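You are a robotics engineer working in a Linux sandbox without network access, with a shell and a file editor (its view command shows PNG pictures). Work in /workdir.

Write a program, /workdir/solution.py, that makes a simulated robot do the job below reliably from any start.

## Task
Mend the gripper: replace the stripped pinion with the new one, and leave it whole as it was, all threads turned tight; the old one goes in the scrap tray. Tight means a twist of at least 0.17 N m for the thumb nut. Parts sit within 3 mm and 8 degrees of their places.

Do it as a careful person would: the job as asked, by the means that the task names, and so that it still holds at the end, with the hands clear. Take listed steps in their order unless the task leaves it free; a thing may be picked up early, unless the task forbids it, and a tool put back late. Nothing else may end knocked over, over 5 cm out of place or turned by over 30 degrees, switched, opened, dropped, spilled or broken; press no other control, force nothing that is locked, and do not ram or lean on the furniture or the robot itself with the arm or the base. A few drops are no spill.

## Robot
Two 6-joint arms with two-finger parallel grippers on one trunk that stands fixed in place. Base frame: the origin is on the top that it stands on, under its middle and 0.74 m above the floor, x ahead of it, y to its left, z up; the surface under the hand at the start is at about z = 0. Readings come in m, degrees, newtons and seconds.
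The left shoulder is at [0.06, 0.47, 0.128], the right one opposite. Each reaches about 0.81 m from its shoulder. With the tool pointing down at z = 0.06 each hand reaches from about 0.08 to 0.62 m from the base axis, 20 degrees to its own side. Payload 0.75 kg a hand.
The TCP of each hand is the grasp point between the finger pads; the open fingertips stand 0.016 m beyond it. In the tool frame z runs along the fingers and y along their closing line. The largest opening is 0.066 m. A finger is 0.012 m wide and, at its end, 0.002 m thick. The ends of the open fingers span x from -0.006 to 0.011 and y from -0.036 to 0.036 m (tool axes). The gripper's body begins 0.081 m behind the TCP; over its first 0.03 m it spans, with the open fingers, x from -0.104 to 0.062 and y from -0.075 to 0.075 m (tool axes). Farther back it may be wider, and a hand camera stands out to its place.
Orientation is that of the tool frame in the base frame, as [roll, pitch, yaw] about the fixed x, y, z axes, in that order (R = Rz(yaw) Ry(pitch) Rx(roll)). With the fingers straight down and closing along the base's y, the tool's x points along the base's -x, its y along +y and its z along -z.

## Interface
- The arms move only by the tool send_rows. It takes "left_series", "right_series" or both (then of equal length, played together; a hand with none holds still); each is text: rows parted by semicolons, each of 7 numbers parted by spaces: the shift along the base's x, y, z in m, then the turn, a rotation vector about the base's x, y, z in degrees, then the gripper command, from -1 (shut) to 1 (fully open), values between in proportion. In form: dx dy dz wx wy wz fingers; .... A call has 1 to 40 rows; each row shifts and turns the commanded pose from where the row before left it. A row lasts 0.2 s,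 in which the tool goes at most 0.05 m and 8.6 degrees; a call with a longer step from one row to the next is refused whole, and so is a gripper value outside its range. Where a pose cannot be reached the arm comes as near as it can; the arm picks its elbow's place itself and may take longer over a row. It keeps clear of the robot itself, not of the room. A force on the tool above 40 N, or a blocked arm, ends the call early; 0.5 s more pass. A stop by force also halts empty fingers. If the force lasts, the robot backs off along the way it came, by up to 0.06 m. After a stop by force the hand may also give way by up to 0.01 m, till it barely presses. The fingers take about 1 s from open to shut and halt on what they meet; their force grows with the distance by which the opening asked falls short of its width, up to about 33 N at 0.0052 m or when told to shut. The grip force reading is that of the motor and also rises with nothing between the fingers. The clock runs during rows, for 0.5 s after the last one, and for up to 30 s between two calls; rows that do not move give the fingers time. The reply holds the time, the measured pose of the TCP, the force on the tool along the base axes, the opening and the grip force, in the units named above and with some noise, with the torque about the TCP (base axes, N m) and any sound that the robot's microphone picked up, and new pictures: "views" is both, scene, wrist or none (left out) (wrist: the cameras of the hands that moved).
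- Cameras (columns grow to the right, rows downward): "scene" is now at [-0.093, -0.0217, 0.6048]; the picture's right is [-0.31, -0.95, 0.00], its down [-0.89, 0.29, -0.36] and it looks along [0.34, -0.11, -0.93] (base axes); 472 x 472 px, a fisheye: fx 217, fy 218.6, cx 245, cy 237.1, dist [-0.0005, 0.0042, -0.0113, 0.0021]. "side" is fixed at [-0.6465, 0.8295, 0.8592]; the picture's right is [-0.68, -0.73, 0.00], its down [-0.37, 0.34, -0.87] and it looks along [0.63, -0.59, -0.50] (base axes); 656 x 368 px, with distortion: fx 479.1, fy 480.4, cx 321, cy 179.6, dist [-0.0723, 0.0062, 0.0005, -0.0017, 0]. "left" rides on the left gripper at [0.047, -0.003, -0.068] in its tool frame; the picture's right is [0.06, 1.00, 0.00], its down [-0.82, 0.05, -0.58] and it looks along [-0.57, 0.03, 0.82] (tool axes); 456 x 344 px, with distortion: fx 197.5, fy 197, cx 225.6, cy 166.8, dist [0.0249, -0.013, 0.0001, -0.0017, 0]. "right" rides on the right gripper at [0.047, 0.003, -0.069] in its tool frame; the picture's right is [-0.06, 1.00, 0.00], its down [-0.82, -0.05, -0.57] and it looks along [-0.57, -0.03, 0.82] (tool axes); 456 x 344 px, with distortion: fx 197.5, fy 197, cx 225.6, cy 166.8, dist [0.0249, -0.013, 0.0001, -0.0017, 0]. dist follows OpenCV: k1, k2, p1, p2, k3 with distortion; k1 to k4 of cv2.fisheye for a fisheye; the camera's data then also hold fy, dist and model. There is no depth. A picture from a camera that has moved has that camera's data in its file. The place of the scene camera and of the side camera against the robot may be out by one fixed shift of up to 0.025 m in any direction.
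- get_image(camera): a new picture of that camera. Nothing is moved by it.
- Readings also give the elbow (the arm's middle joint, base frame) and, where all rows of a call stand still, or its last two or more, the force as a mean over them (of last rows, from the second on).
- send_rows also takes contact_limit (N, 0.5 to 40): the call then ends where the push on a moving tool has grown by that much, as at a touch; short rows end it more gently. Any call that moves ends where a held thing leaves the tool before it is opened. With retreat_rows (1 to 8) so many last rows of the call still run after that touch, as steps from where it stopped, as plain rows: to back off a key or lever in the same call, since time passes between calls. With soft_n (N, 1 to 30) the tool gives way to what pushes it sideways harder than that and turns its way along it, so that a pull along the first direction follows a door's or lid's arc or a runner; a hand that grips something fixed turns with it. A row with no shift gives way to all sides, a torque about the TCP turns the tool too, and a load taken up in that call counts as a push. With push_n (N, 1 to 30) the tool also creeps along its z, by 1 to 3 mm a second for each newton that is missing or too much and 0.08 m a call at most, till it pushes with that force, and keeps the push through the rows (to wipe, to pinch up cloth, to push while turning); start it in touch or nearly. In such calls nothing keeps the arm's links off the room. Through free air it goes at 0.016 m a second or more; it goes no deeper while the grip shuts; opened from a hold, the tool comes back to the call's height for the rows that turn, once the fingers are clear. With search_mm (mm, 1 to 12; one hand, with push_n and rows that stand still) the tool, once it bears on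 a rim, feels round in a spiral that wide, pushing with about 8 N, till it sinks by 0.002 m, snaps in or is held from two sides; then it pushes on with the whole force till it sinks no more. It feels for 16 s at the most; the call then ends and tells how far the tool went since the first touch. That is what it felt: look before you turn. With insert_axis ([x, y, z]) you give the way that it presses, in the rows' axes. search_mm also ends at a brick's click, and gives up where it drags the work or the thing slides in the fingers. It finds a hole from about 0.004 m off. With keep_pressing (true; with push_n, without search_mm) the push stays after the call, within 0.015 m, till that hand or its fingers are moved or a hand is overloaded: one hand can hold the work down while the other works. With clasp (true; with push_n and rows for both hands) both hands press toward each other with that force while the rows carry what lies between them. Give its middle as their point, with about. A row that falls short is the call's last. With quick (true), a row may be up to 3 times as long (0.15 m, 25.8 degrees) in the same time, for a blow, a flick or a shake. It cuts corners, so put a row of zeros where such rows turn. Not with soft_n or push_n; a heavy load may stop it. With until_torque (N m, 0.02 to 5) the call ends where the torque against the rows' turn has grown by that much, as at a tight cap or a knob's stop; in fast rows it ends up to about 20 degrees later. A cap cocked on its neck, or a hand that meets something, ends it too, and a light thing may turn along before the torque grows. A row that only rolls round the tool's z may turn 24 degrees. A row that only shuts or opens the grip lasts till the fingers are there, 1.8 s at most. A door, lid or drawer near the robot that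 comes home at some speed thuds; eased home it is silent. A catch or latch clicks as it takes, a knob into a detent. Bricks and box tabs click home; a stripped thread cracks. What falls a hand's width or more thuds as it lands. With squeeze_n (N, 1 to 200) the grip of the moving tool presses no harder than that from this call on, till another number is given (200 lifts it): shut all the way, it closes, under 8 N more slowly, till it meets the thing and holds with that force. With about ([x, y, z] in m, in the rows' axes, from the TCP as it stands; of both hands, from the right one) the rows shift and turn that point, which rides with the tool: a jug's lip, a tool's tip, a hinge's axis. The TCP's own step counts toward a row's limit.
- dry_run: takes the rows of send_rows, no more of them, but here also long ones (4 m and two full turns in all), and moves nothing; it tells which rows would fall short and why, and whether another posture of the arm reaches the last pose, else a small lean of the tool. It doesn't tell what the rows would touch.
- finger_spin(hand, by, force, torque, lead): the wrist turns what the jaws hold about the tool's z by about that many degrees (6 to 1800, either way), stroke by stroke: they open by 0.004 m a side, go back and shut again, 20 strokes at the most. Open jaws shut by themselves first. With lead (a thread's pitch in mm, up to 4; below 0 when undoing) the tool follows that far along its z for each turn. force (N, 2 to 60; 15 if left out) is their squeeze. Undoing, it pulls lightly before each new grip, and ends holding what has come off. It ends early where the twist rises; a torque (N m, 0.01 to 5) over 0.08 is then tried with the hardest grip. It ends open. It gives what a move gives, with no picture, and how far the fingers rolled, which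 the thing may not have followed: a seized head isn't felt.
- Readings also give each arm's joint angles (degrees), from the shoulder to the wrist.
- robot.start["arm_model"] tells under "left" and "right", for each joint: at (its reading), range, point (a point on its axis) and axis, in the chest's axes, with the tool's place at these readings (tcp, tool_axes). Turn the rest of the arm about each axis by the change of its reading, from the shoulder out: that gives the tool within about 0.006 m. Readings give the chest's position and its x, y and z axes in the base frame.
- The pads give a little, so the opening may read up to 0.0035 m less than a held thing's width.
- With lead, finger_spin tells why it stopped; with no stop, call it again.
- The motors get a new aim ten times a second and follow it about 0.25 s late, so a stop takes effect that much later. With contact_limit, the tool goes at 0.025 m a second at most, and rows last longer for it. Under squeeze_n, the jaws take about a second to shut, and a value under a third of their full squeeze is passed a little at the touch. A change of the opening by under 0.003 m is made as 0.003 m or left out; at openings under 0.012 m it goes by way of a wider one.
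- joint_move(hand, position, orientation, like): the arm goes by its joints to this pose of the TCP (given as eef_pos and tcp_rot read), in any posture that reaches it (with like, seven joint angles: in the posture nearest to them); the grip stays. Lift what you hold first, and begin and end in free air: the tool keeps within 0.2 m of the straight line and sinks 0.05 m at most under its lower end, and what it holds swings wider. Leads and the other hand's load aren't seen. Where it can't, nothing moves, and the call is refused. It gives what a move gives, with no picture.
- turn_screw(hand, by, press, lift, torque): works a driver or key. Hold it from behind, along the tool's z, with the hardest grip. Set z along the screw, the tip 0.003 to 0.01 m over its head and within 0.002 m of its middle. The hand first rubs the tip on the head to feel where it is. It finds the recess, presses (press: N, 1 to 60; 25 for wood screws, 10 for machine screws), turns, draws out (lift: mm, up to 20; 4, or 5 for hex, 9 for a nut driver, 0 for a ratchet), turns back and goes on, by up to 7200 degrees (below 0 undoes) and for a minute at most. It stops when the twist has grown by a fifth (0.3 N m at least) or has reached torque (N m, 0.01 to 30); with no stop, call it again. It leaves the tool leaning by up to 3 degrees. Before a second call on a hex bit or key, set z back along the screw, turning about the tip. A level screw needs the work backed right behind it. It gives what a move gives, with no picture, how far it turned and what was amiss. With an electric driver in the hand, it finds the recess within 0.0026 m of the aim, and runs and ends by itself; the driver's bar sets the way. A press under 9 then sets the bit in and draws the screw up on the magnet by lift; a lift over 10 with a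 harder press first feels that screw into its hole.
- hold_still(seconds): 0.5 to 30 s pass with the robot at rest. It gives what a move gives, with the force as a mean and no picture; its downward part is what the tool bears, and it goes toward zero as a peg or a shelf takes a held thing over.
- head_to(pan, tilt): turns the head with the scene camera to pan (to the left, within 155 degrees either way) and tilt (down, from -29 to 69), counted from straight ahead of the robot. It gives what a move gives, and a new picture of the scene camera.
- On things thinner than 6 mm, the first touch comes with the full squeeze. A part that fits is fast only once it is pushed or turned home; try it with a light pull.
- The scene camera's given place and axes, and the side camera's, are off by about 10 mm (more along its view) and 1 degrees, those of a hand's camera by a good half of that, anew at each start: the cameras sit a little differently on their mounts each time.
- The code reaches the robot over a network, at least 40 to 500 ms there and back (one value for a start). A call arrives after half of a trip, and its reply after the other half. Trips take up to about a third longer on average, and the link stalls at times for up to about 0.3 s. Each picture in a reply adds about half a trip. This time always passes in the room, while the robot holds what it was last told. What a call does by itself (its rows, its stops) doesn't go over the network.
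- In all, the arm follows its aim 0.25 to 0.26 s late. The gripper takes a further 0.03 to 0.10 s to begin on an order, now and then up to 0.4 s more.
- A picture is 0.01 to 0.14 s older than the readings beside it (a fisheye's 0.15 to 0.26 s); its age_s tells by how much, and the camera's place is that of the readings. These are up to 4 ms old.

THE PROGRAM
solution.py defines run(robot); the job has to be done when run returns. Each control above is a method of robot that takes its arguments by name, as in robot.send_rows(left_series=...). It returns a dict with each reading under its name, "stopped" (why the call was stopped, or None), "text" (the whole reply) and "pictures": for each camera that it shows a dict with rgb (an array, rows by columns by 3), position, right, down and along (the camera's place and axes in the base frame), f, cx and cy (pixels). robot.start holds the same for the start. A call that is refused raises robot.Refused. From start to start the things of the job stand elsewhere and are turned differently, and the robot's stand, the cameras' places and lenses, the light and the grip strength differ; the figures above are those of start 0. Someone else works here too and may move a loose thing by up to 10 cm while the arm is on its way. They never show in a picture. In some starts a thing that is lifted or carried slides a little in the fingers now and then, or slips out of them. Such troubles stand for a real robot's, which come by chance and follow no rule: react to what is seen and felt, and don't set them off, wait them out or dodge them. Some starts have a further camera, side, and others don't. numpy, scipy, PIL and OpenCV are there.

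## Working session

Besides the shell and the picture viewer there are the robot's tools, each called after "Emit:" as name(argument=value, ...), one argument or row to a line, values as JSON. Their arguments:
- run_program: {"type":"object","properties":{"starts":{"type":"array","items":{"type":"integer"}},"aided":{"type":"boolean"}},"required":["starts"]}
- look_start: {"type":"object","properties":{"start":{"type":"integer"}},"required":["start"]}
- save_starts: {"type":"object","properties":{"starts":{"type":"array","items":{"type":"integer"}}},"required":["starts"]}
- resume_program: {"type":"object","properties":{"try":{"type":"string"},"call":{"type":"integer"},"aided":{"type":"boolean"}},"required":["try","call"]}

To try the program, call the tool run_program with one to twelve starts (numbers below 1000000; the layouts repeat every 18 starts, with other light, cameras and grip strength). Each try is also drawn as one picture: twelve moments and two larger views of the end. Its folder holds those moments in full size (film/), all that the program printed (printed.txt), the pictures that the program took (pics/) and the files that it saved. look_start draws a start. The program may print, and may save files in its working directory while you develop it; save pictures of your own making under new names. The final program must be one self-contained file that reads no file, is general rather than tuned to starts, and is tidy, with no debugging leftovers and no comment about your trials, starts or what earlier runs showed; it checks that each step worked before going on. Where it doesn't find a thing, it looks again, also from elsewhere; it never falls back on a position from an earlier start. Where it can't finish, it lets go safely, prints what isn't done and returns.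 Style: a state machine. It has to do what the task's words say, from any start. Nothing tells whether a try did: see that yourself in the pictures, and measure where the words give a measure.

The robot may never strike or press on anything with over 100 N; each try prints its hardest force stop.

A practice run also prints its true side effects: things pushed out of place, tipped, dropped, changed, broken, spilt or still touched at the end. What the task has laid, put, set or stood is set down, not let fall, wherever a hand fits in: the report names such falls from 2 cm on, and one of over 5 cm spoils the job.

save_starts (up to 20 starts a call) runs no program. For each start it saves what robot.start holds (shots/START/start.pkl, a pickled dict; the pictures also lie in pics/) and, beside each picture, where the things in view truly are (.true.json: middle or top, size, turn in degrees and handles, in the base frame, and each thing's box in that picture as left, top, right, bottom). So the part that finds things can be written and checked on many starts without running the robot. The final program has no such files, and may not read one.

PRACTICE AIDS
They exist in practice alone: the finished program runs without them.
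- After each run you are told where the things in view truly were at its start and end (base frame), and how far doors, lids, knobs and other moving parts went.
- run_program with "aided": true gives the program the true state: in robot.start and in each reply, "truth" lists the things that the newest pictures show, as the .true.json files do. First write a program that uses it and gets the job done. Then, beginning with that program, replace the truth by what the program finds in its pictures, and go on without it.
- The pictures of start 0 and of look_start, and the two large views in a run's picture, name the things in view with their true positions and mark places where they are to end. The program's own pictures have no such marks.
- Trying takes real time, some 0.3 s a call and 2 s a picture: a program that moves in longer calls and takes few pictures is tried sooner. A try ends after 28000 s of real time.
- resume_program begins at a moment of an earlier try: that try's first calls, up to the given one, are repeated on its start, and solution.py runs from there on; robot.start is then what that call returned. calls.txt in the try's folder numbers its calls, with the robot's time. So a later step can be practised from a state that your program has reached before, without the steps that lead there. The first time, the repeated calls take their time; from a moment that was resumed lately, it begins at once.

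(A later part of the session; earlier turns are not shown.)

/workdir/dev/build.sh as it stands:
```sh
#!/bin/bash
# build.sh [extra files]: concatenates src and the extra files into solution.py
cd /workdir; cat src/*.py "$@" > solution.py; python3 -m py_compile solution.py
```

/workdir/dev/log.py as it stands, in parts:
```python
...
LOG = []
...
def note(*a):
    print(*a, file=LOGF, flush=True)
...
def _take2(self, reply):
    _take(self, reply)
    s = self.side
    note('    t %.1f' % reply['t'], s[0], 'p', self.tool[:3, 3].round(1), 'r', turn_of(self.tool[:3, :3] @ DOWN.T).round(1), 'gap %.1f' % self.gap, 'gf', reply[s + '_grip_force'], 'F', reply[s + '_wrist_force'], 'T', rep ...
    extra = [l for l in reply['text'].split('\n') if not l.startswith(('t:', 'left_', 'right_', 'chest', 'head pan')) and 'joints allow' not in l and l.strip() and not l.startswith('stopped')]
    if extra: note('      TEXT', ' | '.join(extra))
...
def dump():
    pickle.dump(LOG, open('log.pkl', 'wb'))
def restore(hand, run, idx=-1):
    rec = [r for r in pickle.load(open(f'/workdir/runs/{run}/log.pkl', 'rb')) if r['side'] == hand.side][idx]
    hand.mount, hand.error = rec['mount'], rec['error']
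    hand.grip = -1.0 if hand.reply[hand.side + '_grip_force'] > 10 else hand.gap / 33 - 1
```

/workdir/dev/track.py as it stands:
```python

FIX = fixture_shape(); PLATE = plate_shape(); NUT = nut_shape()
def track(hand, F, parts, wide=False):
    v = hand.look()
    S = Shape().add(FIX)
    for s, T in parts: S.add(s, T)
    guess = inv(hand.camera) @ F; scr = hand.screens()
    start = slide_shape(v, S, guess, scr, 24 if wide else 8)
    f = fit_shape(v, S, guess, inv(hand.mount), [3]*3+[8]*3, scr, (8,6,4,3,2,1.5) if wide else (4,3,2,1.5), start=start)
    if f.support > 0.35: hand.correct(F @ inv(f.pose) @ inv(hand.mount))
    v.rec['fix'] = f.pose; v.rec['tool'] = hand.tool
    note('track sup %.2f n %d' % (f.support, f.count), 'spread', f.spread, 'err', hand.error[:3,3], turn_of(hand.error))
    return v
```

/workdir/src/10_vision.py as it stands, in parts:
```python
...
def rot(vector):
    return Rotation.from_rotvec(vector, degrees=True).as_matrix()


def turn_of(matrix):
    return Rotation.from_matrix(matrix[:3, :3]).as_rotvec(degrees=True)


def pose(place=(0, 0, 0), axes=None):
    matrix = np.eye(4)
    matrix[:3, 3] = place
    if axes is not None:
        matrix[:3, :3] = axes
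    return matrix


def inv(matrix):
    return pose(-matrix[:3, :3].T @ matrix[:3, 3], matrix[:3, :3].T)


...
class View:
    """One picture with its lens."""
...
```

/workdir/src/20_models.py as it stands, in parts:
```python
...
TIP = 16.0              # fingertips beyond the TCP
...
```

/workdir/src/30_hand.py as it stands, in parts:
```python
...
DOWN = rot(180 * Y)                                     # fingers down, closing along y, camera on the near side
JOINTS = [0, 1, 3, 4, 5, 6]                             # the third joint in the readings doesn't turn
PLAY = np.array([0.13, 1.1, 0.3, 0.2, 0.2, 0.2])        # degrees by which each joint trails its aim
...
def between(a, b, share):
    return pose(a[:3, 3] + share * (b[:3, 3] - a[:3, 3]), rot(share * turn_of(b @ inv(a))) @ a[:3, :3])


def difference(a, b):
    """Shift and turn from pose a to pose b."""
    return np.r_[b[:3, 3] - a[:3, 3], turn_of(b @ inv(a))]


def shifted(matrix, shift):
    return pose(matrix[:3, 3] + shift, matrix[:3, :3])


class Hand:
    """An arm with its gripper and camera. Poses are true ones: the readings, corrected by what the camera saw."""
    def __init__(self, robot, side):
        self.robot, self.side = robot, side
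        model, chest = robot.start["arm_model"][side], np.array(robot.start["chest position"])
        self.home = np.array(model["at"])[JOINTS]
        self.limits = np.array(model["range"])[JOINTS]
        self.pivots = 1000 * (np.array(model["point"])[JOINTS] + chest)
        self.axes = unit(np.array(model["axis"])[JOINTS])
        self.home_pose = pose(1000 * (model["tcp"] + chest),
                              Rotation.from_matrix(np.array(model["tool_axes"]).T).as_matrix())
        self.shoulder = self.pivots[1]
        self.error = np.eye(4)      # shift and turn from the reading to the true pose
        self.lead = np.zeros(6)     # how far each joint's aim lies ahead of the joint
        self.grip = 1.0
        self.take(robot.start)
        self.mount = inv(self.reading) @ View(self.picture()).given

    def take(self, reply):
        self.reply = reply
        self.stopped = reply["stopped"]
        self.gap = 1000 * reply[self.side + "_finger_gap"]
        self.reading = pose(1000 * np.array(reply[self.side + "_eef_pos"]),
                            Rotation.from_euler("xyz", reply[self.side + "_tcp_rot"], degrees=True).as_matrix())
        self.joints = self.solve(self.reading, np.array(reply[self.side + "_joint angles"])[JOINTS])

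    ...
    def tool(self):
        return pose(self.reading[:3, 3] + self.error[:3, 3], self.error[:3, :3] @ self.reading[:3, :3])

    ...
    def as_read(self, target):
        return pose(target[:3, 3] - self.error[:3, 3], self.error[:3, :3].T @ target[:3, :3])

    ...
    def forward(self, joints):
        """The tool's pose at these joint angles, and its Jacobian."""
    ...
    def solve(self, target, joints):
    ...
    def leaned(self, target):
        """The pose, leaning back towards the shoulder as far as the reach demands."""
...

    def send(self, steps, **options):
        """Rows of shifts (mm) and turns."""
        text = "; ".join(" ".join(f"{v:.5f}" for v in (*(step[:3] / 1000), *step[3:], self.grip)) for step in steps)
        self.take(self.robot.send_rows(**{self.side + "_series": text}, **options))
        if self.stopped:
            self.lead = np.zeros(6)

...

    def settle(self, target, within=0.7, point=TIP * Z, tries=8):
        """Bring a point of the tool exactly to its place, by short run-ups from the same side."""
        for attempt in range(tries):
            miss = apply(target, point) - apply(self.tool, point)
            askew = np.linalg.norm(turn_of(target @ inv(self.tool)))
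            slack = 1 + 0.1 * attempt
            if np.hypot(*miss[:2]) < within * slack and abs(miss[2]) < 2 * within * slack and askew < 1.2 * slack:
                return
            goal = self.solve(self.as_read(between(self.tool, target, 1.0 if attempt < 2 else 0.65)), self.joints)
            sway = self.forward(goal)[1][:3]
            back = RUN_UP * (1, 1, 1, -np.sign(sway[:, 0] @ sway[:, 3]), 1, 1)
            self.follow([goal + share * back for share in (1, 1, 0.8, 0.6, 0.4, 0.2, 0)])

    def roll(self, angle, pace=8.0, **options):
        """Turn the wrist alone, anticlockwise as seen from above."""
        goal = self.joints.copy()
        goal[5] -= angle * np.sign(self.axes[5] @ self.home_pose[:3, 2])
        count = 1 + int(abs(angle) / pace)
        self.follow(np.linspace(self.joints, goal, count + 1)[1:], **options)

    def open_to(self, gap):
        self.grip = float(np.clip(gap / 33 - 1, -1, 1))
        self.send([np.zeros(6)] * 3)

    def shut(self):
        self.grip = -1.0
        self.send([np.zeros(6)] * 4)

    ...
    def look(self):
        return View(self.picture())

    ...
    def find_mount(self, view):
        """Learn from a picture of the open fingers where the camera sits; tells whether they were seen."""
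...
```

```bash
cd /workdir; cut -c1-220 runs/008_start13/log.txt | head -90
```

```text
    t 20.3 r p [227.9 -22.8 138.4] r [ 0.2  1.3 -1.8] gap 44.1 gf 0.0 F [1.0, 3.7, 7.1] T [-0.38, 0.06, -0.02] q5 70.5 
      TEXT taken
    t 22.4 r p [227.5 -19.8 135. ] r [ 0.1 -0.2  0.3] gap 35.0 gf 0.1 F [0.4, 2.6, 5.8] T [-0.34, 0.05, -0.05] q5 70.4 
    t 25.8 r p [225.3 -21.  133.4] r [ -0.8  -0.1 -70.1] gap 35.0 gf 0.1 F [-5.1, -13.7, -5.4] T [0.28, -0.11, 0.01] q5 140.8 
    t 27.7 r p [226.9 -20.9 133.6] r [ -0.5  -0.1 -70.2] gap 23.8 gf 33.2 F [-4.3, -14.4, -2.5] T [0.47, -0.02, 0.08] q5 140.9 
    t 33.3 r p [226.5 -18.9 134.5] r [ -0.3   1.8 109.6] gap 23.8 gf 32.7 F [-4.8, -15.7, -4.7] T [0.59, -0.39, -0.05] q5 -38.8 
    t 34.7 r p [226.6 -18.9 134.6] r [ -0.5   2.6 109.7] gap 23.8 gf 32.5 F [-6.6, -17.3, -18.6] T [0.58, -0.28, 0.08] q5 -39.1 
STROKE 0 rise 0.09999999999999432
    t 35.6 r p [226.6 -18.9 134.6] r [ -0.5   2.6 109.7] gap 23.8 gf 33.0 F [6.5, 13.5, 4.2] T [-0.41, 0.14, 0.08] q5 -39.1 
    t 37.2 r p [226.4 -18.7 132.9] r [ -0.4   2.4 109.7] gap 34.7 gf 0.0 F [7.3, 17.4, 4.2] T [-0.3, 0.16, 0.05] q5 -39.1 
    t 44.2 r p [225.1 -22.2 131. ] r [ -2.4  -0.8 -69.6] gap 34.7 gf 0.0 F [1.4, 4.4, -2.3] T [-0.26, -0.01, 0.03] q5 140.5 
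    t 46.0 r p [227.8 -23.1 130.9] r [ -2.4  -1.  -70.2] gap 23.1 gf 33.1 F [-1.0, -7.3, -5.7] T [0.33, -0.15, 0.04] q5 140.8 
    t 51.5 r p [225.7 -16.7 132.8] r [ -2.1   4.1 110.1] gap 23.1 gf 32.8 F [0.4, 0.6, -8.9] T [0.82, -0.27, -0.06] q5 -38.8 
    t 52.9 r p [225.8 -16.7 133. ] r [ -2.2   4.8 110.2] gap 23.1 gf 33.3 F [-5.2, -13.0, -23.2] T [0.75, -0.31, -0.01] q5 -38.9 
STROKE 1 rise 0.19999999999998863
    t 53.9 r p [225.8 -16.7 133. ] r [ -2.3   4.9 110.2] gap 23.1 gf 33.5 F [1.0, 5.7, -4.3] T [0.18, -0.14, 0.02] q5 -38.9 
  look 0 right t 53.9
[{'name': 'thumb nut', 'centre': [0.154, -0.02, 0.124], 'size': [0.025, 0.024, 0.02], 'yaw': -90.0, 'tilt': 0, 'foot_top_z': [0.114, 0.134]}, {'name': 'thumb nut', 'centre': [0.226, -0.02, 0.125], 'size': [0.025, 0.024, 
    t 55.8 r p [225.3 -18.8 133.6] r [ -2.6   5.5 110.1] gap 35.0 gf 0.1 F [4.1, 11.5, -1.2] T [0.21, 0.06, 0.0] q5 -38.9 
    t 62.8 r p [225.9 -21.7 132.1] r [  -3.3   -1.5 -114.3] gap 35.0 gf 0.1 F [-2.1, -2.9, -8.0] T [0.29, -0.22, 0.05] q5 -175.4 
    t 64.7 r p [226.  -21.9 132.6] r [  -3.5   -1.5 -114.3] gap 23.1 gf 32.5 F [-3.2, -4.9, -6.9] T [0.22, -0.26, 0.0] q5 -175.4 
    t 65.7 r p [226.  -21.9 132.6] r [  -3.5   -1.5 -114.3] gap 23.1 gf 33.5 F [-1.9, -4.3, -6.1] T [0.25, -0.22, -0.04] q5 -175.4 
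      TEXT right hand out of reach, approached as far as the arm can: row 1 (row 1: joint 6 at its end (1 is at the shoulder); short by 0.001 m and 8.0 degrees)
    t 67.1 r p [226.  -21.9 132.6] r [  -3.5   -1.5 -114.3] gap 23.1 gf 32.6 F [-4.8, -11.9, -20.4] T [0.43, -0.12, -0.04] q5 -175.4 
STROKE 2 rise 0.0
    t 68.1 r p [226.  -21.9 132.6] r [  -3.5   -1.5 -114.3] gap 23.1 gf 32.6 F [6.2, 17.2, -0.3] T [-0.4, 0.16, 0.0] q5 -175.4 
    t 69.7 r p [225.9 -21.3 133.5] r [  -3.2   -1.3 -114.3] gap 35.3 gf 0.1 F [5.7, 15.3, -0.2] T [-0.33, 0.08, 0.04] q5 -175.4 
    t 72.3 r p [226.5 -19.3 136.3] r [   0.    -0.3 -113.7] gap 35.3 gf 0.1 F [8.9, 23.4, 3.3] T [-0.33, 0.15, 0.02] q5 -175.4 
    t 74.1 r p [226.7 -19.7 136. ] r [   0.3   -0.1 -113.7] gap 23.1 gf 32.8 F [4.6, 13.2, -0.1] T [-0.32, 0.06, 0.01] q5 -175.4 
    t 75.1 r p [226.7 -19.7 136. ] r [   0.3   -0.1 -113.7] gap 23.1 gf 33.6 F [7.1, 15.8, -0.9] T [-0.37, 0.07, 0.05] q5 -175.4 
      TEXT right hand out of reach, approached as far as the arm can: row 1 (row 1: joint 6 at its end (1 is at the shoulder); short by 0.001 m and 8.0 degrees)
    t 76.5 r p [226.3 -20.1 137. ] r [   0.1   -0.6 -113.9] gap 22.7 gf 32.9 F [-2.0, -11.6, -23.6] T [0.56, 0.04, 0.04] q5 -175.1 
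STROKE 3 rise 1.0
    t 77.5 r p [226.3 -20.1 137. ] r [   0.1   -0.7 -113.8] gap 22.7 gf 33.2 F [7.4, 17.8, 0.4] T [-0.34, 0.13, 0.03] q5 -175.1 
  look 1 right t 77.5
[{'name': 'thumb nut', 'centre': [0.154, -0.02, 0.124], 'size': [0.025, 0.024, 0.02], 'yaw': -90.0, 'tilt': 0, 'foot_top_z': [0.114, 0.134]}, {'name': 'thumb nut', 'centre': [0.226, -0.02, 0.125], 'size': [0.025, 0.024, 
    t 79.8 r p [226.2 -19.7 139.3] r [   0.7   -0.2 -113.7] gap 35.0 gf 0.1 F [7.2, 18.2, 2.7] T [-0.36, 0.1, -0.04] q5 -175.3 
    t 82.5 r p [224.1 -19.6 137.9] r [  -0.1    0.1 -114. ] gap 35.0 gf 0.0 F [-3.6, -8.7, 0.4] T [0.3, -0.09, 0.0] q5 -175.1 
    t 84.3 r p [226.1 -20.7 136.6] r [  -0.4   -0.1 -114. ] gap 23.1 gf 32.9 F [-5.7, -13.7, -0.3] T [0.15, -0.26, -0.02] q5 -175.3 
    t 85.2 r p [226.1 -20.6 136.6] r [  -0.5   -0.1 -114. ] gap 22.7 gf 32.8 F [-3.8, -9.7, 0.6] T [0.26, -0.24, 0.0] q5 -175.3 
      TEXT right hand out of reach, approached as far as the arm can: row 1 (row 1: joint 6 at its end (1 is at the shoulder); short by 0.001 m and 8.0 degrees)
    t 86.7 r p [226.1 -20.5 136.6] r [  -0.6   -0.2 -114. ] gap 22.7 gf 32.8 F [-5.8, -17.0, -24.7] T [0.62, 0.0, 0.02] q5 -175.3 
STROKE 4 rise 0.0
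    t 87.7 r p [226.1 -20.5 136.6] r [  -0.6   -0.3 -114. ] gap 22.7 gf 33.4 F [4.5, 11.0, 0.7] T [-0.36, 0.06, 0.09] q5 -175.3 
    t 89.3 r p [226.3 -19.5 136.5] r [  -0.3    0.  -114. ] gap 35.0 gf 0.0 F [7.5, 18.3, 3.2] T [-0.38, 0.06, 0.04] q5 -175.3 
    t 91.9 r p [224.5 -19.8 137.8] r [  -0.2   -0.4 -113.6] gap 35.0 gf 0.0 F [4.8, 10.3, -3.8] T [0.08, 0.04, 0.02] q5 -175.3 
    t 93.8 r p [226.1 -20.6 138.1] r [   0.1   -0.6 -113.8] gap 22.7 gf 33.5 F [3.2, 5.2, -3.5] T [-0.15, 0.19, 0.0] q5 -175.2 
    t 94.8 r p [226.1 -20.6 138.2] r [   0.2   -0.8 -113.7] gap 22.7 gf 33.2 F [5.2, 3.5, -3.9] T [0.12, 0.47, 0.05] q5 -175.2 
      TEXT right hand out of reach, approached as far as the arm can: row 1 (row 1: joint 6 at its end (1 is at the shoulder); short by 0.001 m and 8.0 degrees)
    t 96.3 r p [226.1 -20.6 138.3] r [  -0.    -1.1 -113.7] gap 22.7 gf 32.6 F [-3.8, -19.0, -27.1] T [0.65, 0.04, 0.01] q5 -175.2 
STROKE 5 rise 0.09999999999999432
    t 97.3 r p [226.1 -20.6 138.3] r [  -0.    -1.1 -113.7] gap 22.7 gf 32.9 F [7.9, 15.0, -0.3] T [-0.08, 0.44, -0.01] q5 -175.2 
  look 2 right t 97.3
[{'name': 'thumb nut', 'centre': [0.154, -0.02, 0.124], 'size': [0.025, 0.024, 0.02], 'yaw': -90.0, 'tilt': 0, 'foot_top_z': [0.114, 0.134]}, {'name': 'thumb nut', 'centre': [0.226, -0.02, 0.125], 'size': [0.025, 0.024, 
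    t 99.7 r p [224.5 -19.8 139. ] r [  -0.    -0.7 -113.5] gap 34.7 gf 0.1 F [4.5, 11.5, -1.8] T [-0.26, -0.02, -0.03] q5 -175.2 
    t 102.2 r p [224.5 -19.  138.9] r [   0.3    0.6 -113.9] gap 34.7 gf 0.0 F [8.3, 23.4, 2.6] T [-0.36, 0.03, -0.01] q5 -175.2 
    t 104.2 r p [226.5 -20.1 138.6] r [   0.3    0.6 -114.1] gap 22.7 gf 32.6 F [9.3, 21.6, 1.7] T [-0.56, -0.03, -0.01] q5 -175.3 
    t 105.2 r p [226.5 -20.1 138.6] r [   0.4    0.6 -114.1] gap 22.7 gf 32.9 F [8.3, 19.3, 0.3] T [-0.48, -0.01, -0.01] q5 -175.3 
      TEXT right hand out of reach, approached as far as the arm can: row 1 (row 1: joint 6 at its end (1 is at the shoulder); short by 0.001 m and 8.0 degrees)
    t 106.6 r p [226.5 -20.1 138.9] r [   0.1    0.4 -114.1] gap 22.7 gf 33.3 F [-5.0, -15.9, -30.7] T [0.54, -0.14, 0.03] q5 -175.3 
STROKE 6 rise 0.30000000000001137
    t 107.6 r p [226.5 -20.1 138.9] r [   0.1    0.4 -114.1] gap 22.7 gf 32.8 F [5.9, 13.5, -4.0] T [-0.32, 0.19, 0.0] q5 -175.3 
    t 109.2 r p [225.  -19.7 139.3] r [   0.2    0.2 -113.8] gap 34.7 gf 0.0 F [6.0, 11.7, -2.4] T [-0.01, 0.12, -0.04] q5 -175.3 
    t 111.9 r p [224.7 -20.5 139.8] r [   0.     0.1 -113.8] gap 34.7 gf 0.2 F [-4.3, -11.2, -2.5] T [0.18, 0.01, -0.01] q5 -175.3 
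    t 113.6 r p [226.  -21.  139.9] r [   0.2   -0.1 -113.9] gap 22.7 gf 33.0 F [-3.8, -10.8, 0.4] T [0.46, 0.08, -0.03] q5 -175.3 
    t 114.6 r p [226.  -21.  139.9] r [   0.2   -0.1 -113.9] gap 22.7 gf 33.1 F [-4.0, -11.0, -1.3] T [0.51, 0.11, 0.02] q5 -175.3 
      TEXT right hand out of reach, approached as far as the arm can: row 1 (row 1: joint 6 at its end (1 is at the shoulder); short by 0.001 m and 8.0 degrees)
    t 116.0 r p [226.1 -20.8 140. ] r [  -0.6   -0.7 -113.9] gap 22.7 gf 33.2 F [-7.8, -21.2, -25.1] T [0.63, -0.07, 0.04] q5 -175.3 
STROKE 7 rise 0.09999999999999432
    t 117.0 r p [226.1 -20.8 140. ] r [  -0.6   -0.7 -113.9] gap 22.7 gf 33.3 F [4.2, 7.2, 1.0] T [-0.4, 0.32, 0.05] q5 -175.3 
  look 3 right t 117.0
[{'name': 'thumb nut', 'centre': [0.154, -0.02, 0.124], 'size': [0.025, 0.024, 0.02], 'yaw': -90.0, 'tilt': 0, 'foot_top_z': [0.114, 0.134]}, {'name': 'thumb nut', 'centre': [0.226, -0.02, 0.125], 'size': [0.025, 0.024, 
    t 118.9 r p [226.7 -18.9 139.9] r [   0.    -0.3 -113.9] gap 34.7 gf 0.1 F [9.0, 20.0, 3.5] T [-0.29, 0.25, 0.04] q5 -175.1 
    t 121.5 r p [224.8 -19.3 139.8] r [   0.1    0.2 -114. ] gap 34.7 gf 0.1 F [8.9, 22.6, 2.8] T [-0.41, 0.03, 0.01] q5 -175.1 
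    t 123.3 r p [226.4 -20.3 139.8] r [   0.2    0.2 -114.2] gap 22.7 gf 32.6 F [9.8, 21.1, 1.6] T [-0.49, 0.07, 0.03] q5 -175.1 
    t 124.4 r p [226.4 -20.3 139.7] r [   0.3    0.3 -114.2] gap 22.7 gf 33.0 F [10.0, 23.0, 3.2] T [-0.45, 0.04, -0.04] q5 -175.1 
      TEXT right hand out of reach, approached as far as the arm can: row 1 (row 1: joint 6 at its end (1 is at the shoulder); short by 0.001 m and 8.0 degrees)
    t 125.8 r p [226.7 -20.4 140.6] r [   0.    -0.1 -114. ] gap 22.7 gf 32.9 F [-5.5, -16.9, -30.8] T [0.51, -0.18, -0.02] q5 -175.3 
STROKE 8 rise 0.8999999999999773
    t 126.8 r p [226.7 -20.4 140.6] r [   0.    -0.1 -114. ] gap 22.7 gf 33.2 F [4.6, 10.5, -4.1] T [-0.45, 0.13, -0.01] q5 -175.3 
    t 128.5 r p [226.3 -19.3 142.3] r [   0.5    0.5 -113.8] gap 34.7 gf 0.1 F [6.6, 13.7, 0.3] T [0.19, -0.21, 0.01] q5 -175.5 
    t 131.1 r p [224.4 -21.  139.4] r [  -0.2   -0.6 -113.6] gap 34.7 gf 0.1 F [-4.6, -15.0, -3.1] T [0.36, -0.06, -0.01] q5 -175.2 
    t 132.9 r p [226.  -21.3 139.1] r [  -0.    -0.9 -113.7] gap 22.7 gf 32.5 F [-3.6, -11.1, -0.3] T [0.43, 0.01, -0.01] q5 -175.1 
    t 133.8 r p [226.  -21.3 139.1] r [  -0.    -0.9 -113.7] gap 22.7 gf 33.2 F [-2.2, -11.0, 0.6] T [0.47, 0.03, 0.03] q5 -175.1 
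      TEXT right hand out of reach, approached as far as the arm can: row 1 (row 1: joint 6 at its end (1 is at the shoulder); short by 0.001 m and 8.0 degrees)
    t 135.2 r p [226.  -21.3 139.2] r [  -0.1   -1.2 -113.7] gap 22.7 gf 32.8 F [-4.1, -19.5, -25.0] T [0.67, 0.01, -0.07] q5 -175.1 
STROKE 9 rise 0.10000000000002274
    t 136.2 r p [226.  -21.3 139.2] r [  -0.1   -1.2 -113.7] gap 22.7 gf 33.2 F [6.3, 9.5, -0.1] T [-0.26, 0.45, 0.0] q5 -175.1 
  look 4 right t 136.2
[{'name': 'thumb nut', 'centre': [0.154, -0.02, 0.124], 'size': [0.025, 0.024, 0.02], 'yaw': -90.0, 'tilt': 0, 'foot_top_z': [0.114, 0.134]}, {'name': 'thumb nut', 'centre': [0.226, -0.02, 0.125], 'size': [0.025, 0.024, 
```

```bash
cd /workdir; python3 - <<'E'
s=open('/workdir/src/30_hand.py').read()
a=s.index('    def send(self'); b=s.index('    def settle(')
s=s[:a]+'''    def sync(self):
        """In free air: set the arm's aim to where the arm is."""
        reply, self.aim, self.lead = self.reply, self.reading, np.zeros(6)
        self.take(self.robot.joint_move(hand=self.side, position=reply[self.side + "_eef_pos"],
                                        orientation=reply[self.side + "_tcp_rot"],
                                        like=reply[self.side + "_joint angles"]))

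    def send(self, steps, **options):
        """Rows of shifts (mm) and turns."""
        text = "; ".join(" ".join(f"{v:.6f}" for v in (*(step[:3] / 1000), *step[3:], self.grip)) for step in steps)
        self.take(self.robot.send_rows(**{self.side + "_series": text}, **options))
        for step in steps:
            self.aim = pose(self.aim[:3, 3] + step[:3], rot(step[3:]) @ self.aim[:3, :3])
        if self.stopped or "out of reach" in self.reply["text"]:
            self.aim, self.lead = self.reading, np.zeros(6)

    def follow(self, path, rest=1, **options):
        """Go through these joint angles, with the aims leading by the joints' play."""
        steps, joints, aim = [], self.joints, self.aim
        bias = self.solve(aim, joints) - joints - self.lead
        for then in path:
            self.lead = np.clip(self.lead + 10 * (then - joints), -PLAY, PLAY)
            joints, before, aim = then, aim, self.forward(then + self.lead + bias)[0]
            step = difference(before, aim)
            count = 1 + int(max(np.linalg.norm(step[:3]) / 48, np.linalg.norm(step[3:]) / 8.4))
            steps += [step / count] * count
        steps += [np.zeros(6)] * rest
        for first in range(0, len(steps), 40):
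            self.send(steps[first:first + 40], **options)
            if self.stopped:
                break

    def move(self, target, pace=22.0, rest=1, **options):
        """Go straight to the pose, by pace mm a row; the wrist rolls the way that its range allows."""
        begin = self.tool
        twist = np.degrees(np.arctan2(*(inv(begin) @ target)[1::-1, 0]))
        untwisted = target @ pose(axes=rot(-twist * Z))
        roll = self.solve(self.as_read(self.leaned(untwisted)), self.joints)[5] + self.roll_sense * twist
        twist -= self.roll_sense * 360 * np.round(roll / 360)
        change = difference(begin, untwisted)
        count = 2 + int(max(np.linalg.norm(change[:3]) / pace, np.hypot(np.linalg.norm(change[3:]), twist) / 6))
        path, joints = [], self.joints
        for share in np.arange(1, count + 1) / count:
            on_way = between(begin, untwisted, share) @ pose(axes=rot(share * twist * Z))
            joints = self.solve(self.as_read(self.leaned(on_way)), joints)
            path.append(joints)
        self.follow(path, rest, **options)

'''+s[b:]
s=s.replace('''        goal[5] -= angle * np.sign(self.axes[5] @ self.home_pose[:3, 2])
''','''        goal[5] -= angle * self.roll_sense
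''').replace('''        self.shoulder = self.pivots[1]
''','''        self.shoulder = self.pivots[1]
        self.roll_sense = np.sign(self.axes[5] @ self.home_pose[:3, 2])
''').replace('''        self.limits = np.array(model["range"])[JOINTS]
''','''        self.limits = np.array([*np.array(model["range"])[JOINTS[:5]], (-720, 720)])
''').replace('''        self.take(robot.start)
''','''        self.take(robot.start)
        self.aim = self.reading     # the pose that the arm was last told
''')
open('/workdir/src/30_hand.py','w').write(s)
s=open('/workdir/dev/log.py').read()
s=s.replace("'q5', reply","'q5', reply").replace("def restore","""_follow = Hand.follow
def _follow2(self, *a, **k):
    _follow(self, *a, **k)
    note('        bias', self.solve(self.aim, self.joints) - self.joints - self.lead, 'lead', self.lead)
if 0: Hand.follow = _follow2
def restore""")
open('/workdir/dev/log.py','w').write(s)
E
cat > dev/exp2.py <<'E'
Hand.follow = _follow2
def run(robot):
    try:
        c = [t for t in robot.start['truth'] if t['name'] == 'bridge plate'][0]['centre']
        F = pose((1000*c[0], 1000*c[1], 0))
        R, L = Hand(robot, 'right'), Hand(robot, 'left')
        R.find_mount(View(robot.start['pictures']['right']))
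        R.sync(); L.sync()
        L.move(pose((250, 420, 280), DOWN))
        parts = [(PLATE, pose((0,0,106))), (NUT, pose((36,0,114))), (NUT, pose((-36,0,114)))]
        R.move(F @ pose((-25, 0, 210), DOWN)); track(R, F, parts, True)
        R.open_to(40)
        x = -36
        goal = F @ pose((x+.5, 0, 120+TIP), DOWN)
        R.move(shifted(goal, 50*Z)); R.move(shifted(goal, 20*Z), 10); track(R, F, parts)
        R.move(goal, 6)
        parts.pop(2)
        for k in range(12):
            R.open_to(35)
            R.roll(-180 if k else -70, rest=0)
            R.settle(F @ pose((x+.5, 0, 136.5 + 0.6*k), rot(-70*Z) @ DOWN), 1.0)
            R.shut()
            R.roll(180)
            z = R.tool[2,3]; aim, lead = R.aim, R.lead
            R.move(shifted(R.tool, 7*Z))
            note('STROKE', k, 'rise', R.tool[2,3]-z)
            if R.tool[2,3]-z > 3.5: break
            R.send([difference(R.aim, aim)]); R.lead = lead
            R.look(); note([(t['centre'], t['yaw']) for t in LOG[-1]['truth'] if t['name']=='thumb nut'])
        R.move(pose(R.tool[:3,3]+15*Z, R.tool[:3,:3]), 5); track(R, F, parts)
        R.move(pose(R.tool[:3,3]+10*Z, DOWN), 5); track(R, F, parts)
        R.move(F @ pose((x, 0, 205), DOWN)); track(R, F, parts)
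    finally:
        dump()
E
dev/build.sh dev/log.py dev/track.py dev/exp2.py
```

```text
(no output)
```

Emit:
run_program(
  starts=[7],
  aided=true,
)

```text
start 7: the program ran to its end; ended at 303 s after 129 calls; force stops 1, the hardest at 40 N; side effects: gripper nut is still touched; picture: runs/009_start7/film.png
truly, at the start (base frame, m): new pinion middle [0.091, 0.22, 0.01], turned -128.0 degrees; bridge plate middle [0.14, 0.03, 0.11], turned -90.0 degrees; thumb nut middle [0.104, 0.03, 0.124], turned -90.0 degrees; thumb nut middle [0.176, 0.03, 0.124], turned -90.0 degrees; scrap tray top [0.119, -0.185, 0.004], turned -117.0 degrees; peg stand middle [0.16, 0.27, 0.012], turned -90.0 degrees; light switch rocker middle [0.586, -0.486, 0.453], turned to 7.0 degrees (shut -7.0, open 7.0); second light switch rocker middle [0.586, -0.513, 0.453], turned to 7.0 degrees (shut -7.0, open 7.0); leaflet middle [0.419, -0.015, 0.133], turned -77.0 degrees
truly, at the end (base frame, m): new pinion middle [0.091, 0.22, 0.01], turned -128.0 degrees; bridge plate middle [0.14, 0.03, 0.11], turned -90.0 degrees; thumb nut middle [0.104, 0.03, 0.13], turned 144.0 degrees; thumb nut middle [0.176, 0.03, 0.124], turned -90.0 degrees; scrap tray top [0.119, -0.185, 0.004], turned -117.0 degrees; scrap tray middle [0.119, -0.185, 0.016], turned -117.0 degrees; peg stand middle [0.16, 0.27, 0.012], turned -90.0 degrees; leaflet middle [0.419, -0.015, 0.133], turned -77.0 degrees
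truly, parts that move: light switch rocker turns from -7 (shut) to 7 (open) degrees: 7 at the start, 7 to 7 on the way, 7 at the end; second light switch rocker turns from -7 (shut) to 7 (open) degrees: 7 at the start, 7 to 7 on the way, 7 at the end
```

```bash
cd /workdir; cut -c1-170 runs/009_start7/log.txt | head -64;  grep -A3 STROKE runs/009_start7/log.txt | grep -v "^    t\|look\|^--" | cut -c1-170
```

```text
    t 0.0 r p [ 300.6 -469.8  325.9] r [-0.1  0.5  0.1] gap 65.9 gf 0.0 F [-0.1, 0.0, 0.4] T [-0.02, 0.0, -0.01] q5 -0.2 
    t 0.0 l p [285.7 209.8 285. ] r [ 0.6  0.4 -0. ] gap 65.9 gf 0.0 F [-0.2, 0.5, 0.6] T [-0.03, -0.03, -0.03] q5 49.0 
    t 2.7 r p [ 300.6 -469.8  325.9] r [-0.1  0.5  0.2] gap 65.9 gf 0.1 F [0.6, 0.2, 3.7] T [-0.02, -0.02, -0.01] q5 -0.2 
    t 3.7 l p [285.6 209.9 284.8] r [ 0.8  0.5 -0. ] gap 65.9 gf 0.1 F [0.7, -0.5, 4.2] T [-0.09, -0.04, -0.01] q5 49.0 
    t 6.9 l p [249.4 418.7 278.5] r [ 0.1 -0.  -0.1] gap 65.9 gf 0.0 F [7.7, -4.2, 5.1] T [0.04, -0.32, 0.08] q5 15.0 
        bias [-0.54 -0.03 -0.26  0.15  0.04 -0.41] lead [-0.13 -1.1   0.3   0.2   0.2  -0.2 ]
    t 13.1 r p [116.4  31.6 193.3] r [-2.2  0.2 -0.3] gap 65.9 gf 0.1 F [-2.5, -28.2, -11.1] T [0.38, -0.02, 0.02] q5 83.8 
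        bias [ 0.12 -2.02  0.2   0.04 -0.39 -0.07] lead [ 0.13  1.1  -0.3  -0.2   0.2   0.2 ]
  look 0 right t 13.1
track sup 0.75 n 1273 spread [0.06 0.04 0.04 0.1  0.11 0.11] err [-0.81  1.59 -1.97] [ 0.11 -0.84  0.02]
    t 15.3 r p [115.2  33.4 191.5] r [-2.  -0.6 -0.3] gap 40.0 gf 0.1 F [-1.4, -22.1, -9.7] T [0.37, -0.07, 0.03] q5 83.8 
    t 16.7 r p [102.1  29.8 187.4] r [0.3 0.1 0.1] gap 40.0 gf 0.1 F [3.0, 28.3, 8.3] T [-0.38, -0.11, 0.09] q5 84.6 
        bias [-0.16 -1.6  -0.19 -0.07 -0.01 -0.23] lead [ 0.13 -1.1   0.3   0.2  -0.2   0.2 ]
    t 18.7 r p [106.   29.7 157.1] r [ 0.3 -0.2  0.1] gap 40.0 gf 0.1 F [0.1, 1.1, -1.3] T [0.36, -0.04, -0.02] q5 84.3 
        bias [-0.06 -1.27 -0.52  0.14  0.32 -0.02] lead [-0.13 -0.16  0.3  -0.2  -0.2  -0.2 ]
  look 1 right t 18.7
track sup 0.70 n 933 spread [0.05 0.04 0.04 0.08 0.07 0.09] err [-0.67  1.74 -1.43] [ 0.01 -0.76  0.09]
    t 21.0 r p [103.8  29.1 136. ] r [-0.5  0.2  0.1] gap 40.0 gf 0.0 F [0.6, 0.8, 4.2] T [-0.42, 0.05, 0.02] q5 84.3 
        bias [-0.05 -1.47 -0.19 -0.05 -0.31  0.09] lead [ 0.13  1.1   0.3   0.2  -0.2   0.2 ]
    t 22.4 r p [103.7  29.3 132.2] r [-0.4  0.2  0.1] gap 35.0 gf 0.0 F [0.3, 9.1, 6.1] T [-0.4, 0.02, 0.01] q5 84.3 
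    t 24.9 r p [102.9  29.2 130.7] r [ -0.8  -0.2 -69.7] gap 35.0 gf 0.1 F [0.8, -2.8, 0.7] T [-0.25, 0.01, 0.03] q5 154.2 
        bias [-0.16 -1.71 -0.8  -0.04  0.39  0.19] lead [ 0.13  1.1   0.3   0.2  -0.2   0.2 ]
    t 27.3 r p [105.6  30.  139.9] r [  0.3   0.1 -70.3] gap 35.0 gf 0.0 F [-2.2, -9.2, 0.7] T [-0.09, -0.07, -0.05] q5 154.8 
        bias [-0.07 -1.43 -0.63  0.05  0.26 -0.03] lead [-0.13  1.1   0.3   0.2  -0.2  -0.2 ]
    t 29.6 r p [104.8  30.6 139. ] r [  0.1   0.1 -69.8] gap 35.0 gf 0.1 F [-0.4, 1.4, 5.1] T [-0.4, -0.08, -0.03] q5 154.3 
        bias [-0.02 -1.44 -0.15 -0.   -0.08  0.21] lead [-0.13  1.1   0.3   0.2  -0.2  -0.2 ]
    t 32.0 r p [104.7  29.7 136.1] r [  0.    0.  -70.3] gap 35.0 gf 0.0 F [-1.9, -5.7, 1.7] T [-0.03, -0.1, -0.06] q5 154.7 
        bias [-0.01 -1.34 -0.56  0.01  0.24 -0.15] lead [-0.13  1.1   0.3   0.2  -0.2  -0.2 ]
    t 33.7 r p [104.5  29.6 135.7] r [ -0.    0.1 -70.2] gap 23.8 gf 32.7 F [-1.5, -7.1, 2.3] T [0.33, -0.08, -0.02] q5 154.7 
    t 39.3 r p [104.2  30.4 136.1] r [  0.4  -0.2 109.7] gap 23.8 gf 32.5 F [-0.3, 15.0, 13.6] T [-0.48, -0.07, -0.05] q5 -25.2 
        bias [ 0.01 -1.35 -0.55 -0.17  0.38 -0.11] lead [-0.13  1.1   0.3   0.2  -0.2  -0.2 ]
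    t 40.6 r p [104.2  30.4 136.2] r [  0.1   0.3 109.7] gap 23.8 gf 32.8 F [-2.6, -19.4, -22.8] T [0.71, -0.03, -0.02] q5 -25.2 
        bias [ 0.02 -1.81 -1.09 -0.18  0.94 -0.1 ] lead [-0.13  0.1  -0.3   0.19  0.2   0.01]
STROKE 0 rise 0.09999999999999432
    t 41.6 r p [104.2  30.4 136.2] r [  0.2   0.2 109.7] gap 23.8 gf 32.8 F [1.1, 17.9, 15.3] T [-0.59, 0.01, -0.01] q5 -25.3 
  look 2 right t 41.6
[([0.104, 0.03, 0.125], 90.0), ([0.176, 0.03, 0.124], -90.0)]
    t 44.3 r p [104.2  30.4 136. ] r [  0.3   0.2 109.7] gap 34.9 gf 0.0 F [0.3, 8.6, 3.6] T [-0.38, 0.05, -0.05] q5 -25.3 
    t 49.6 r p [105.   29.7 132.9] r [ -0.3   0.  -70.2] gap 34.9 gf 0.0 F [1.6, 7.5, 4.9] T [-0.38, 0.08, 0.03] q5 154.6 
        bias [ 0.1  -1.66 -0.64 -0.18  0.33  0.08] lead [-0.13  1.1   0.3   0.2  -0.2   0.2 ]
    t 51.9 r p [104.3  29.7 140.7] r [  0.3  -0.1 -69.9] gap 34.9 gf 0.0 F [0.1, -1.6, 4.1] T [-0.4, -0.07, -0.01] q5 154.6 
        bias [-0.02 -1.39 -0.4   0.09  0.    0.02] lead [-0.13  1.1   0.3   0.2  -0.2  -0.2 ]
    t 54.3 r p [104.   31.2 137. ] r [  0.1   0.1 -69.9] gap 34.9 gf 0.1 F [0.2, 2.2, 5.8] T [-0.44, -0.03, 0.01] q5 154.5 
        bias [-0.07 -1.56 -0.15  0.03  0.06  0.07] lead [-0.13  1.1   0.3   0.2  -0.2  -0.2 ]
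    t 56.6 r p [104.3  30.1 135.3] r [ -0.1   0.2 -70. ] gap 34.9 gf 0.0 F [-1.0, -6.4, 1.7] T [0.0, -0.11, -0.04] q5 154.4 
        bias [ 0.01 -1.58 -0.45 -0.14  0.3   0.12] lead [-0.13  1.1   0.3   0.2  -0.2  -0.2 ]
    t 58.5 r p [104.1  30.1 134.9] r [ -0.3   0.1 -70. ] gap 23.8 gf 32.8 F [-1.6, -9.0, 2.9] T [0.36, -0.09, 0.0] q5 154.4 
    t 64.0 r p [104.1  30.  135.2] r [  0.3   0.1 109.7] gap 23.8 gf 32.7 F [-2.5, -17.4, 0.5] T [0.38, -0.11, -0.05] q5 -25.3 
        bias [-0.   -1.52 -0.58 -0.14  0.38 -0.18] lead [-0.13  1.1   0.3   0.2  -0.2  -0.2 ]
    t 65.3 r p [104.1  30.2 135.3] r [ -0.2   1.  109.7] gap 23.8 gf 33.1 F [-2.2, -23.9, -19.6] T [0.61, 0.07, -0.01] q5 -25.3 
        bias [ 0.   -2.41 -0.42 -0.16  0.21 -0.18] lead [-0.13  0.08 -0.3   0.18  0.2   0.02]
STROKE 1 rise 0.09999999999999432
    t 66.3 r p [104.1  30.1 135.3] r [  0.1   0.4 109.7] gap 23.8 gf 32.9 F [1.6, 18.5, 13.5] T [-0.52, 0.1, 0.03] q5 -25.3 
  look 3 right t 66.3
[([0.104, 0.03, 0.125], -91.0), ([0.176, 0.03, 0.124], -90.0)]
    t 69.0 r p [104.1  30.  135.1] r [  0.1   0.3 109.7] gap 34.9 gf 0.1 F [1.5, 9.2, 3.5] T [-0.39, 0.06, 0.01] q5 -25.3 
    t 74.4 r p [104.5  30.1 134.3] r [ -0.3   0.  -69.8] gap 34.9 gf 0.0 F [0.0, 6.3, 5.7] T [-0.32, 0.05, 0.02] q5 154.3 
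        bias [ 0.03 -1.79 -0.3  -0.14  0.13  0.34] lead [-0.13  1.1   0.3   0.2  -0.2   0.2 ]
    t 76.7 r p [103.4  30.  141. ] r [  0.4   0.2 -70.3] gap 34.9 gf 0.0 F [-0.7, -0.1, 4.9] T [-0.37, -0.08, 0.0] q5 155.0 
        bias [-0.11 -1.39 -0.34 -0.1   0.18 -0.11] lead [-0.13  1.1   0.3   0.2  -0.2  -0.2 ]
    t 79.1 r p [104.8  30.  136.8] r [ -0.2  -0.3 -69.8] gap 34.9 gf 0.0 F [-0.9, -1.4, 3.5] T [-0.26, -0.09, -0.01] q5 154.3 
        bias [-0.14 -1.67 -0.04  0.07 -0.14  0.04] lead [-0.13  1.1   0.3   0.2  -0.2  -0.2 ]
    t 80.8 r p [104.3  30.  136.4] r [ -0.4  -0.  -69.7] gap 23.8 gf 32.4 F [-2.9, -9.8, 1.2] T [0.42, -0.3, -0.06] q5 154.1 
    t 86.4 r p [104.4  30.4 136.9] r [  0.2   0.2 110.2] gap 23.8 gf 32.9 F [-0.4, 10.4, 9.4] T [-0.35, -0.2, -0.06] q5 -25.7 
STROKE 0 rise 0.09999999999999432
[([0.104, 0.03, 0.125], 90.0), ([0.176, 0.03, 0.124], -90.0)]
STROKE 1 rise 0.09999999999999432
[([0.104, 0.03, 0.125], -91.0), ([0.176, 0.03, 0.124], -90.0)]
STROKE 2 rise 0.09999999999999432
[([0.104, 0.03, 0.126], 88.0), ([0.176, 0.03, 0.124], -90.0)]
STROKE 3 rise 0.09999999999999432
[([0.104, 0.03, 0.126], -93.0), ([0.176, 0.03, 0.124], -90.0)]
STROKE 4 rise 0.09999999999999432
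[([0.104, 0.03, 0.127], 85.0), ([0.176, 0.03, 0.124], -90.0)]
STROKE 5 rise 0.19999999999998863
[([0.104, 0.03, 0.127], -97.0), ([0.176, 0.03, 0.124], -90.0)]
STROKE 6 rise 0.09999999999999432
[([0.104, 0.03, 0.128], 82.0), ([0.176, 0.03, 0.124], -90.0)]
STROKE 7 rise 0.09999999999999432
[([0.104, 0.03, 0.128], -101.0), ([0.176, 0.03, 0.124], -90.0)]
STROKE 8 rise 0.09999999999999432
[([0.104, 0.03, 0.129], 76.0), ([0.176, 0.03, 0.124], -90.0)]
STROKE 9 rise 0.09999999999999432
[([0.104, 0.03, 0.129], -105.0), ([0.176, 0.03, 0.124], -90.0)]
STROKE 10 rise -0.30000000000001137
[([0.104, 0.03, 0.13], 74.0), ([0.176, 0.03, 0.124], -90.0)]
STROKE 11 rise 0.0
[([0.104, 0.03, 0.13], -107.0), ([0.176, 0.03, 0.124], -90.0)]
```

```bash
cd /workdir; tail -14 runs/009_start7/calls.txt; tail -22 runs/009_start7/log.txt | cut -c1-150; python3 - <<'E'
s=open('/workdir/src/30_hand.py').read()
a=s.index('    def follow(self'); b=s.index('    def move(')
s=s[:a]+'''    def follow(self, path, relax=True, **options):
        """Go through these joint angles with the aims leading by the joints' play; relaxing stops the creep."""
        steps, joints, aim = [], self.joints, self.aim
        bias = self.solve(aim, joints) - joints - self.lead
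        for index, then in enumerate([*path, path[-1], path[-1], path[-1]]):
            self.lead = np.clip(self.lead + 10 * (then - joints), -PLAY, PLAY)
            if relax and index == len(path) + 2:
                self.lead = 0.2 * self.lead
            joints, before, aim = then, aim, self.forward(then + self.lead + bias)[0]
            step = difference(before, aim)
            count = 1 + int(max(np.linalg.norm(step[:3]) / 48, np.linalg.norm(step[3:]) / 8.4))
            steps += [step / count] * count
        for batch in np.array_split(steps, 1 + (len(steps) - 1) // 40):
            self.send(batch, **options)
            if self.stopped:
                break

'''+s[b:]
s=s.replace('pace=22.0, rest=1, **options','pace=22.0, **options').replace('self.follow(path, rest, **options)','self.follow(path, **options)')
open('/workdir/src/30_hand.py','w').write(s)
E
```

```text
116 278.3 s send_rows
117 280.7 s send_rows
118 283.1 s send_rows
119 284.8 s send_rows
120 290.4 s send_rows
121 291.7 s send_rows
122 292.8 s send_rows
123 293.0 s get_image
124 295.1 s send_rows
125 295.3 s get_image
126 300.4 s send_rows
127 300.7 s get_image
128 302.0 s send_rows
129 302.3 s get_image
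    t 284.8 r p [104.2  29.8 143.4] r [  0.    0.4 -69.8] gap 22.8 gf 33.4 F [-0.6, -5.2, 3.5] T [0.15, -0.04, -0.07] q5 154.2 
    t 290.4 r p [104.   30.1 143.8] r [  0.2  -0.  109.7] gap 22.8 gf 33.0 F [-1.6, -13.9, -1.0] T [0.3, -0.11, -0.06] q5 -25.2 
        bias [-0.23 -1.72  0.44 -0.19 -0.55 -0.67] lead [-0.13  1.1   0.3   0.2  -0.2  -0.2 ]
    t 291.7 r p [104.1  30.2 143.8] r [ -0.1   0.5 109.7] gap 22.8 gf 33.2 F [-3.7, -24.7, -18.2] T [0.63, -0.21, -0.04] q5 -25.2 
        bias [-0.24 -2.26 -0.01 -0.16 -0.11 -0.66] lead [-0.13  0.52 -0.3   0.19  0.2  -0.  ]
STROKE 11 rise 0.0
    t 292.8 r p [104.1  30.2 143.8] r [ -0.    0.3 109.7] gap 22.8 gf 33.0 F [-0.4, 8.7, 13.3] T [-0.48, 0.0, -0.02] q5 -25.2 
  look 13 right t 292.8
[([0.104, 0.03, 0.13], -107.0), ([0.176, 0.03, 0.124], -90.0)]
    t 295.1 r p [104.3  30.5 143.7] r [ -0.7   1.6 109.8] gap 22.8 gf 32.4 F [-3.5, -26.6, -24.9] T [0.68, -0.18, -0.04] q5 -25.3 
        bias [-0.19 -3.22  0.05 -0.23 -0.23 -0.52] lead [-0.13  0.44 -0.3   0.19  0.2   0.2 ]
  look 14 right t 295.1
track sup 0.79 n 508 spread [0.06 0.07 0.05 0.08 0.09 0.08] err [-1.23  1.66 -1.4 ] [ 0.   -0.65  0.21]
    t 300.4 r p [103.9  30.4 144. ] r [-1.4 -0.1  0.4] gap 23.0 gf 33.2 F [1.9, 12.0, -21.4] T [0.01, 0.19, 0.04] q5 84.4 
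        bias [-0.25 -4.45  0.24 -0.04 -0.59 -0.17] lead [ 0.13 -1.1   0.3  -0.2  -0.2   0.2 ]
  look 15 right t 300.4
track sup 0.67 n 681 spread [0.06 0.06 0.05 0.1  0.09 0.08] err [-0.93  1.7  -1.53] [-0.   -0.88 -0.01]
    t 302.0 r p [104.1  30.3 149.4] r [-1.5 -0.3 -0.1] gap 22.8 gf 32.9 F [-0.2, 5.2, 3.8] T [-0.27, 0.05, 0.03] q5 84.7 stopped in row 3 (right hand)
      TEXT stops so far: 1, the hardest at 40 N
        bias [0. 0. 0. 0. 0. 0.] lead [0. 0. 0. 0. 0. 0.]
  look 16 right t 302.0
track sup 0.71 n 748 spread [0.06 0.06 0.04 0.1  0.09 0.09] err [-0.94  1.85 -1.55] [ 0.05 -0.95  0.02]
```

```bash
cd /workdir; cat > dev/exp2.py <<'E'
def unscrew(R, F, x, parts):
    z0 = R.tool[2,3]
    for k in range(30):
        R.open_to(34)
        R.roll(-180 if turn_of(R.tool[:3,:3] @ DOWN.T)[2] > 60 else -70)
        goal = F @ pose((x+.5, 0, z0 + 0.5*k), rot(-70*Z) @ DOWN)
        R.settle(goal, 1.2)
        R.shut()
        R.roll(180)
        z = R.tool[2,3]; aim, lead = R.aim, R.lead
        R.move(shifted(R.tool, 8*Z), relax=False)
        note('STROKE', k, 'z', z, 'rise', R.tool[2,3]-z)
        if R.tool[2,3]-z > 3.5: break
        R.send([difference(R.aim, aim)]); R.lead = lead
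    R.look(); note([(t['centre'], t['yaw']) for t in LOG[-1]['truth'] if t['name']=='thumb nut'])
    R.move(shifted(R.tool, 12*Z), 5); track(R, F, parts)
    R.move(pose(R.tool[:3,3]+5*Z, DOWN), 5); track(R, F, parts)
def park(R, xy, hang):
    R.move(pose((*R.tool[:2,3], 205), DOWN)); R.look()
    R.move(pose((*xy, 205), DOWN))
    R.move(pose((*xy, hang+25), DOWN)); R.look()
    R.move(pose((*xy, hang-8), DOWN), 3, relax=False); R.look()
    note('PARK', hang, R.tool[:3,3])
    R.move(R.tool); R.lead *= 0
    R.open_to(R.gap+14); R.look()
    R.move(shifted(R.tool, 30*Z), 8); R.look()
    R.move(pose((*xy, 110), DOWN)); R.look()
    R.move(pose((*xy, 205), DOWN))
def run(robot):
    try:
        F = pose((140, 30, 0))
        R = Hand(robot, 'right'); restore(R, '009_start7', 13)
        R.open_to(34); R.sync()
        parts = [(PLATE, pose((0,0,106))), (NUT, pose((36,0,114)))]
        R.move(pose(R.tool[:3,3]-Z, R.tool[:3,:3]))
        unscrew(R, F, -36, parts)
        park(R, (250,-100), 22)
        R.open_to(40)
        goal = F @ pose((36.5, 0, 120+TIP), DOWN)
        R.move(pose((*goal[:2,3], 205), DOWN)); track(R, F, parts)
        R.move(shifted(goal, 25*Z), 10); track(R, F, parts)
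        R.move(goal, 6); R.settle(goal); parts.pop()
        unscrew(R, F, 36, parts)
        park(R, (250,-170), 22)
        R.open_to(54)
        goal = F @ pose((3, 0, 105+TIP), DOWN)
        R.move(pose((*goal[:2,3], 205), DOWN)); track(R, F, parts)
        for d in ((-30,0,55),(0,0,40),(-30,0,30),(0,0,25)):
            R.move(shifted(goal, d), 10); track(R, F, parts)
        R.move(goal, 6); R.settle(goal); track(R, F, parts)
        R.shut(); track(R, F, parts); parts.pop()
        R.move(shifted(R.tool, 25*Z), 3); track(R, F, parts)
        park(R, (280,-260), 16)
        R.open_to(40)
        R.move(F @ pose((-25,0,205), DOWN)); track(R, F, parts)
        for d in ((-30,0,165),(0,0,150),(-30,0,150),(0,0,135)):
            R.move(F @ pose(d, DOWN), 10); track(R, F, parts)
    finally:
        dump()
E
dev/build.sh dev/log.py dev/track.py dev/exp2.py
```

```text
(no output)
```

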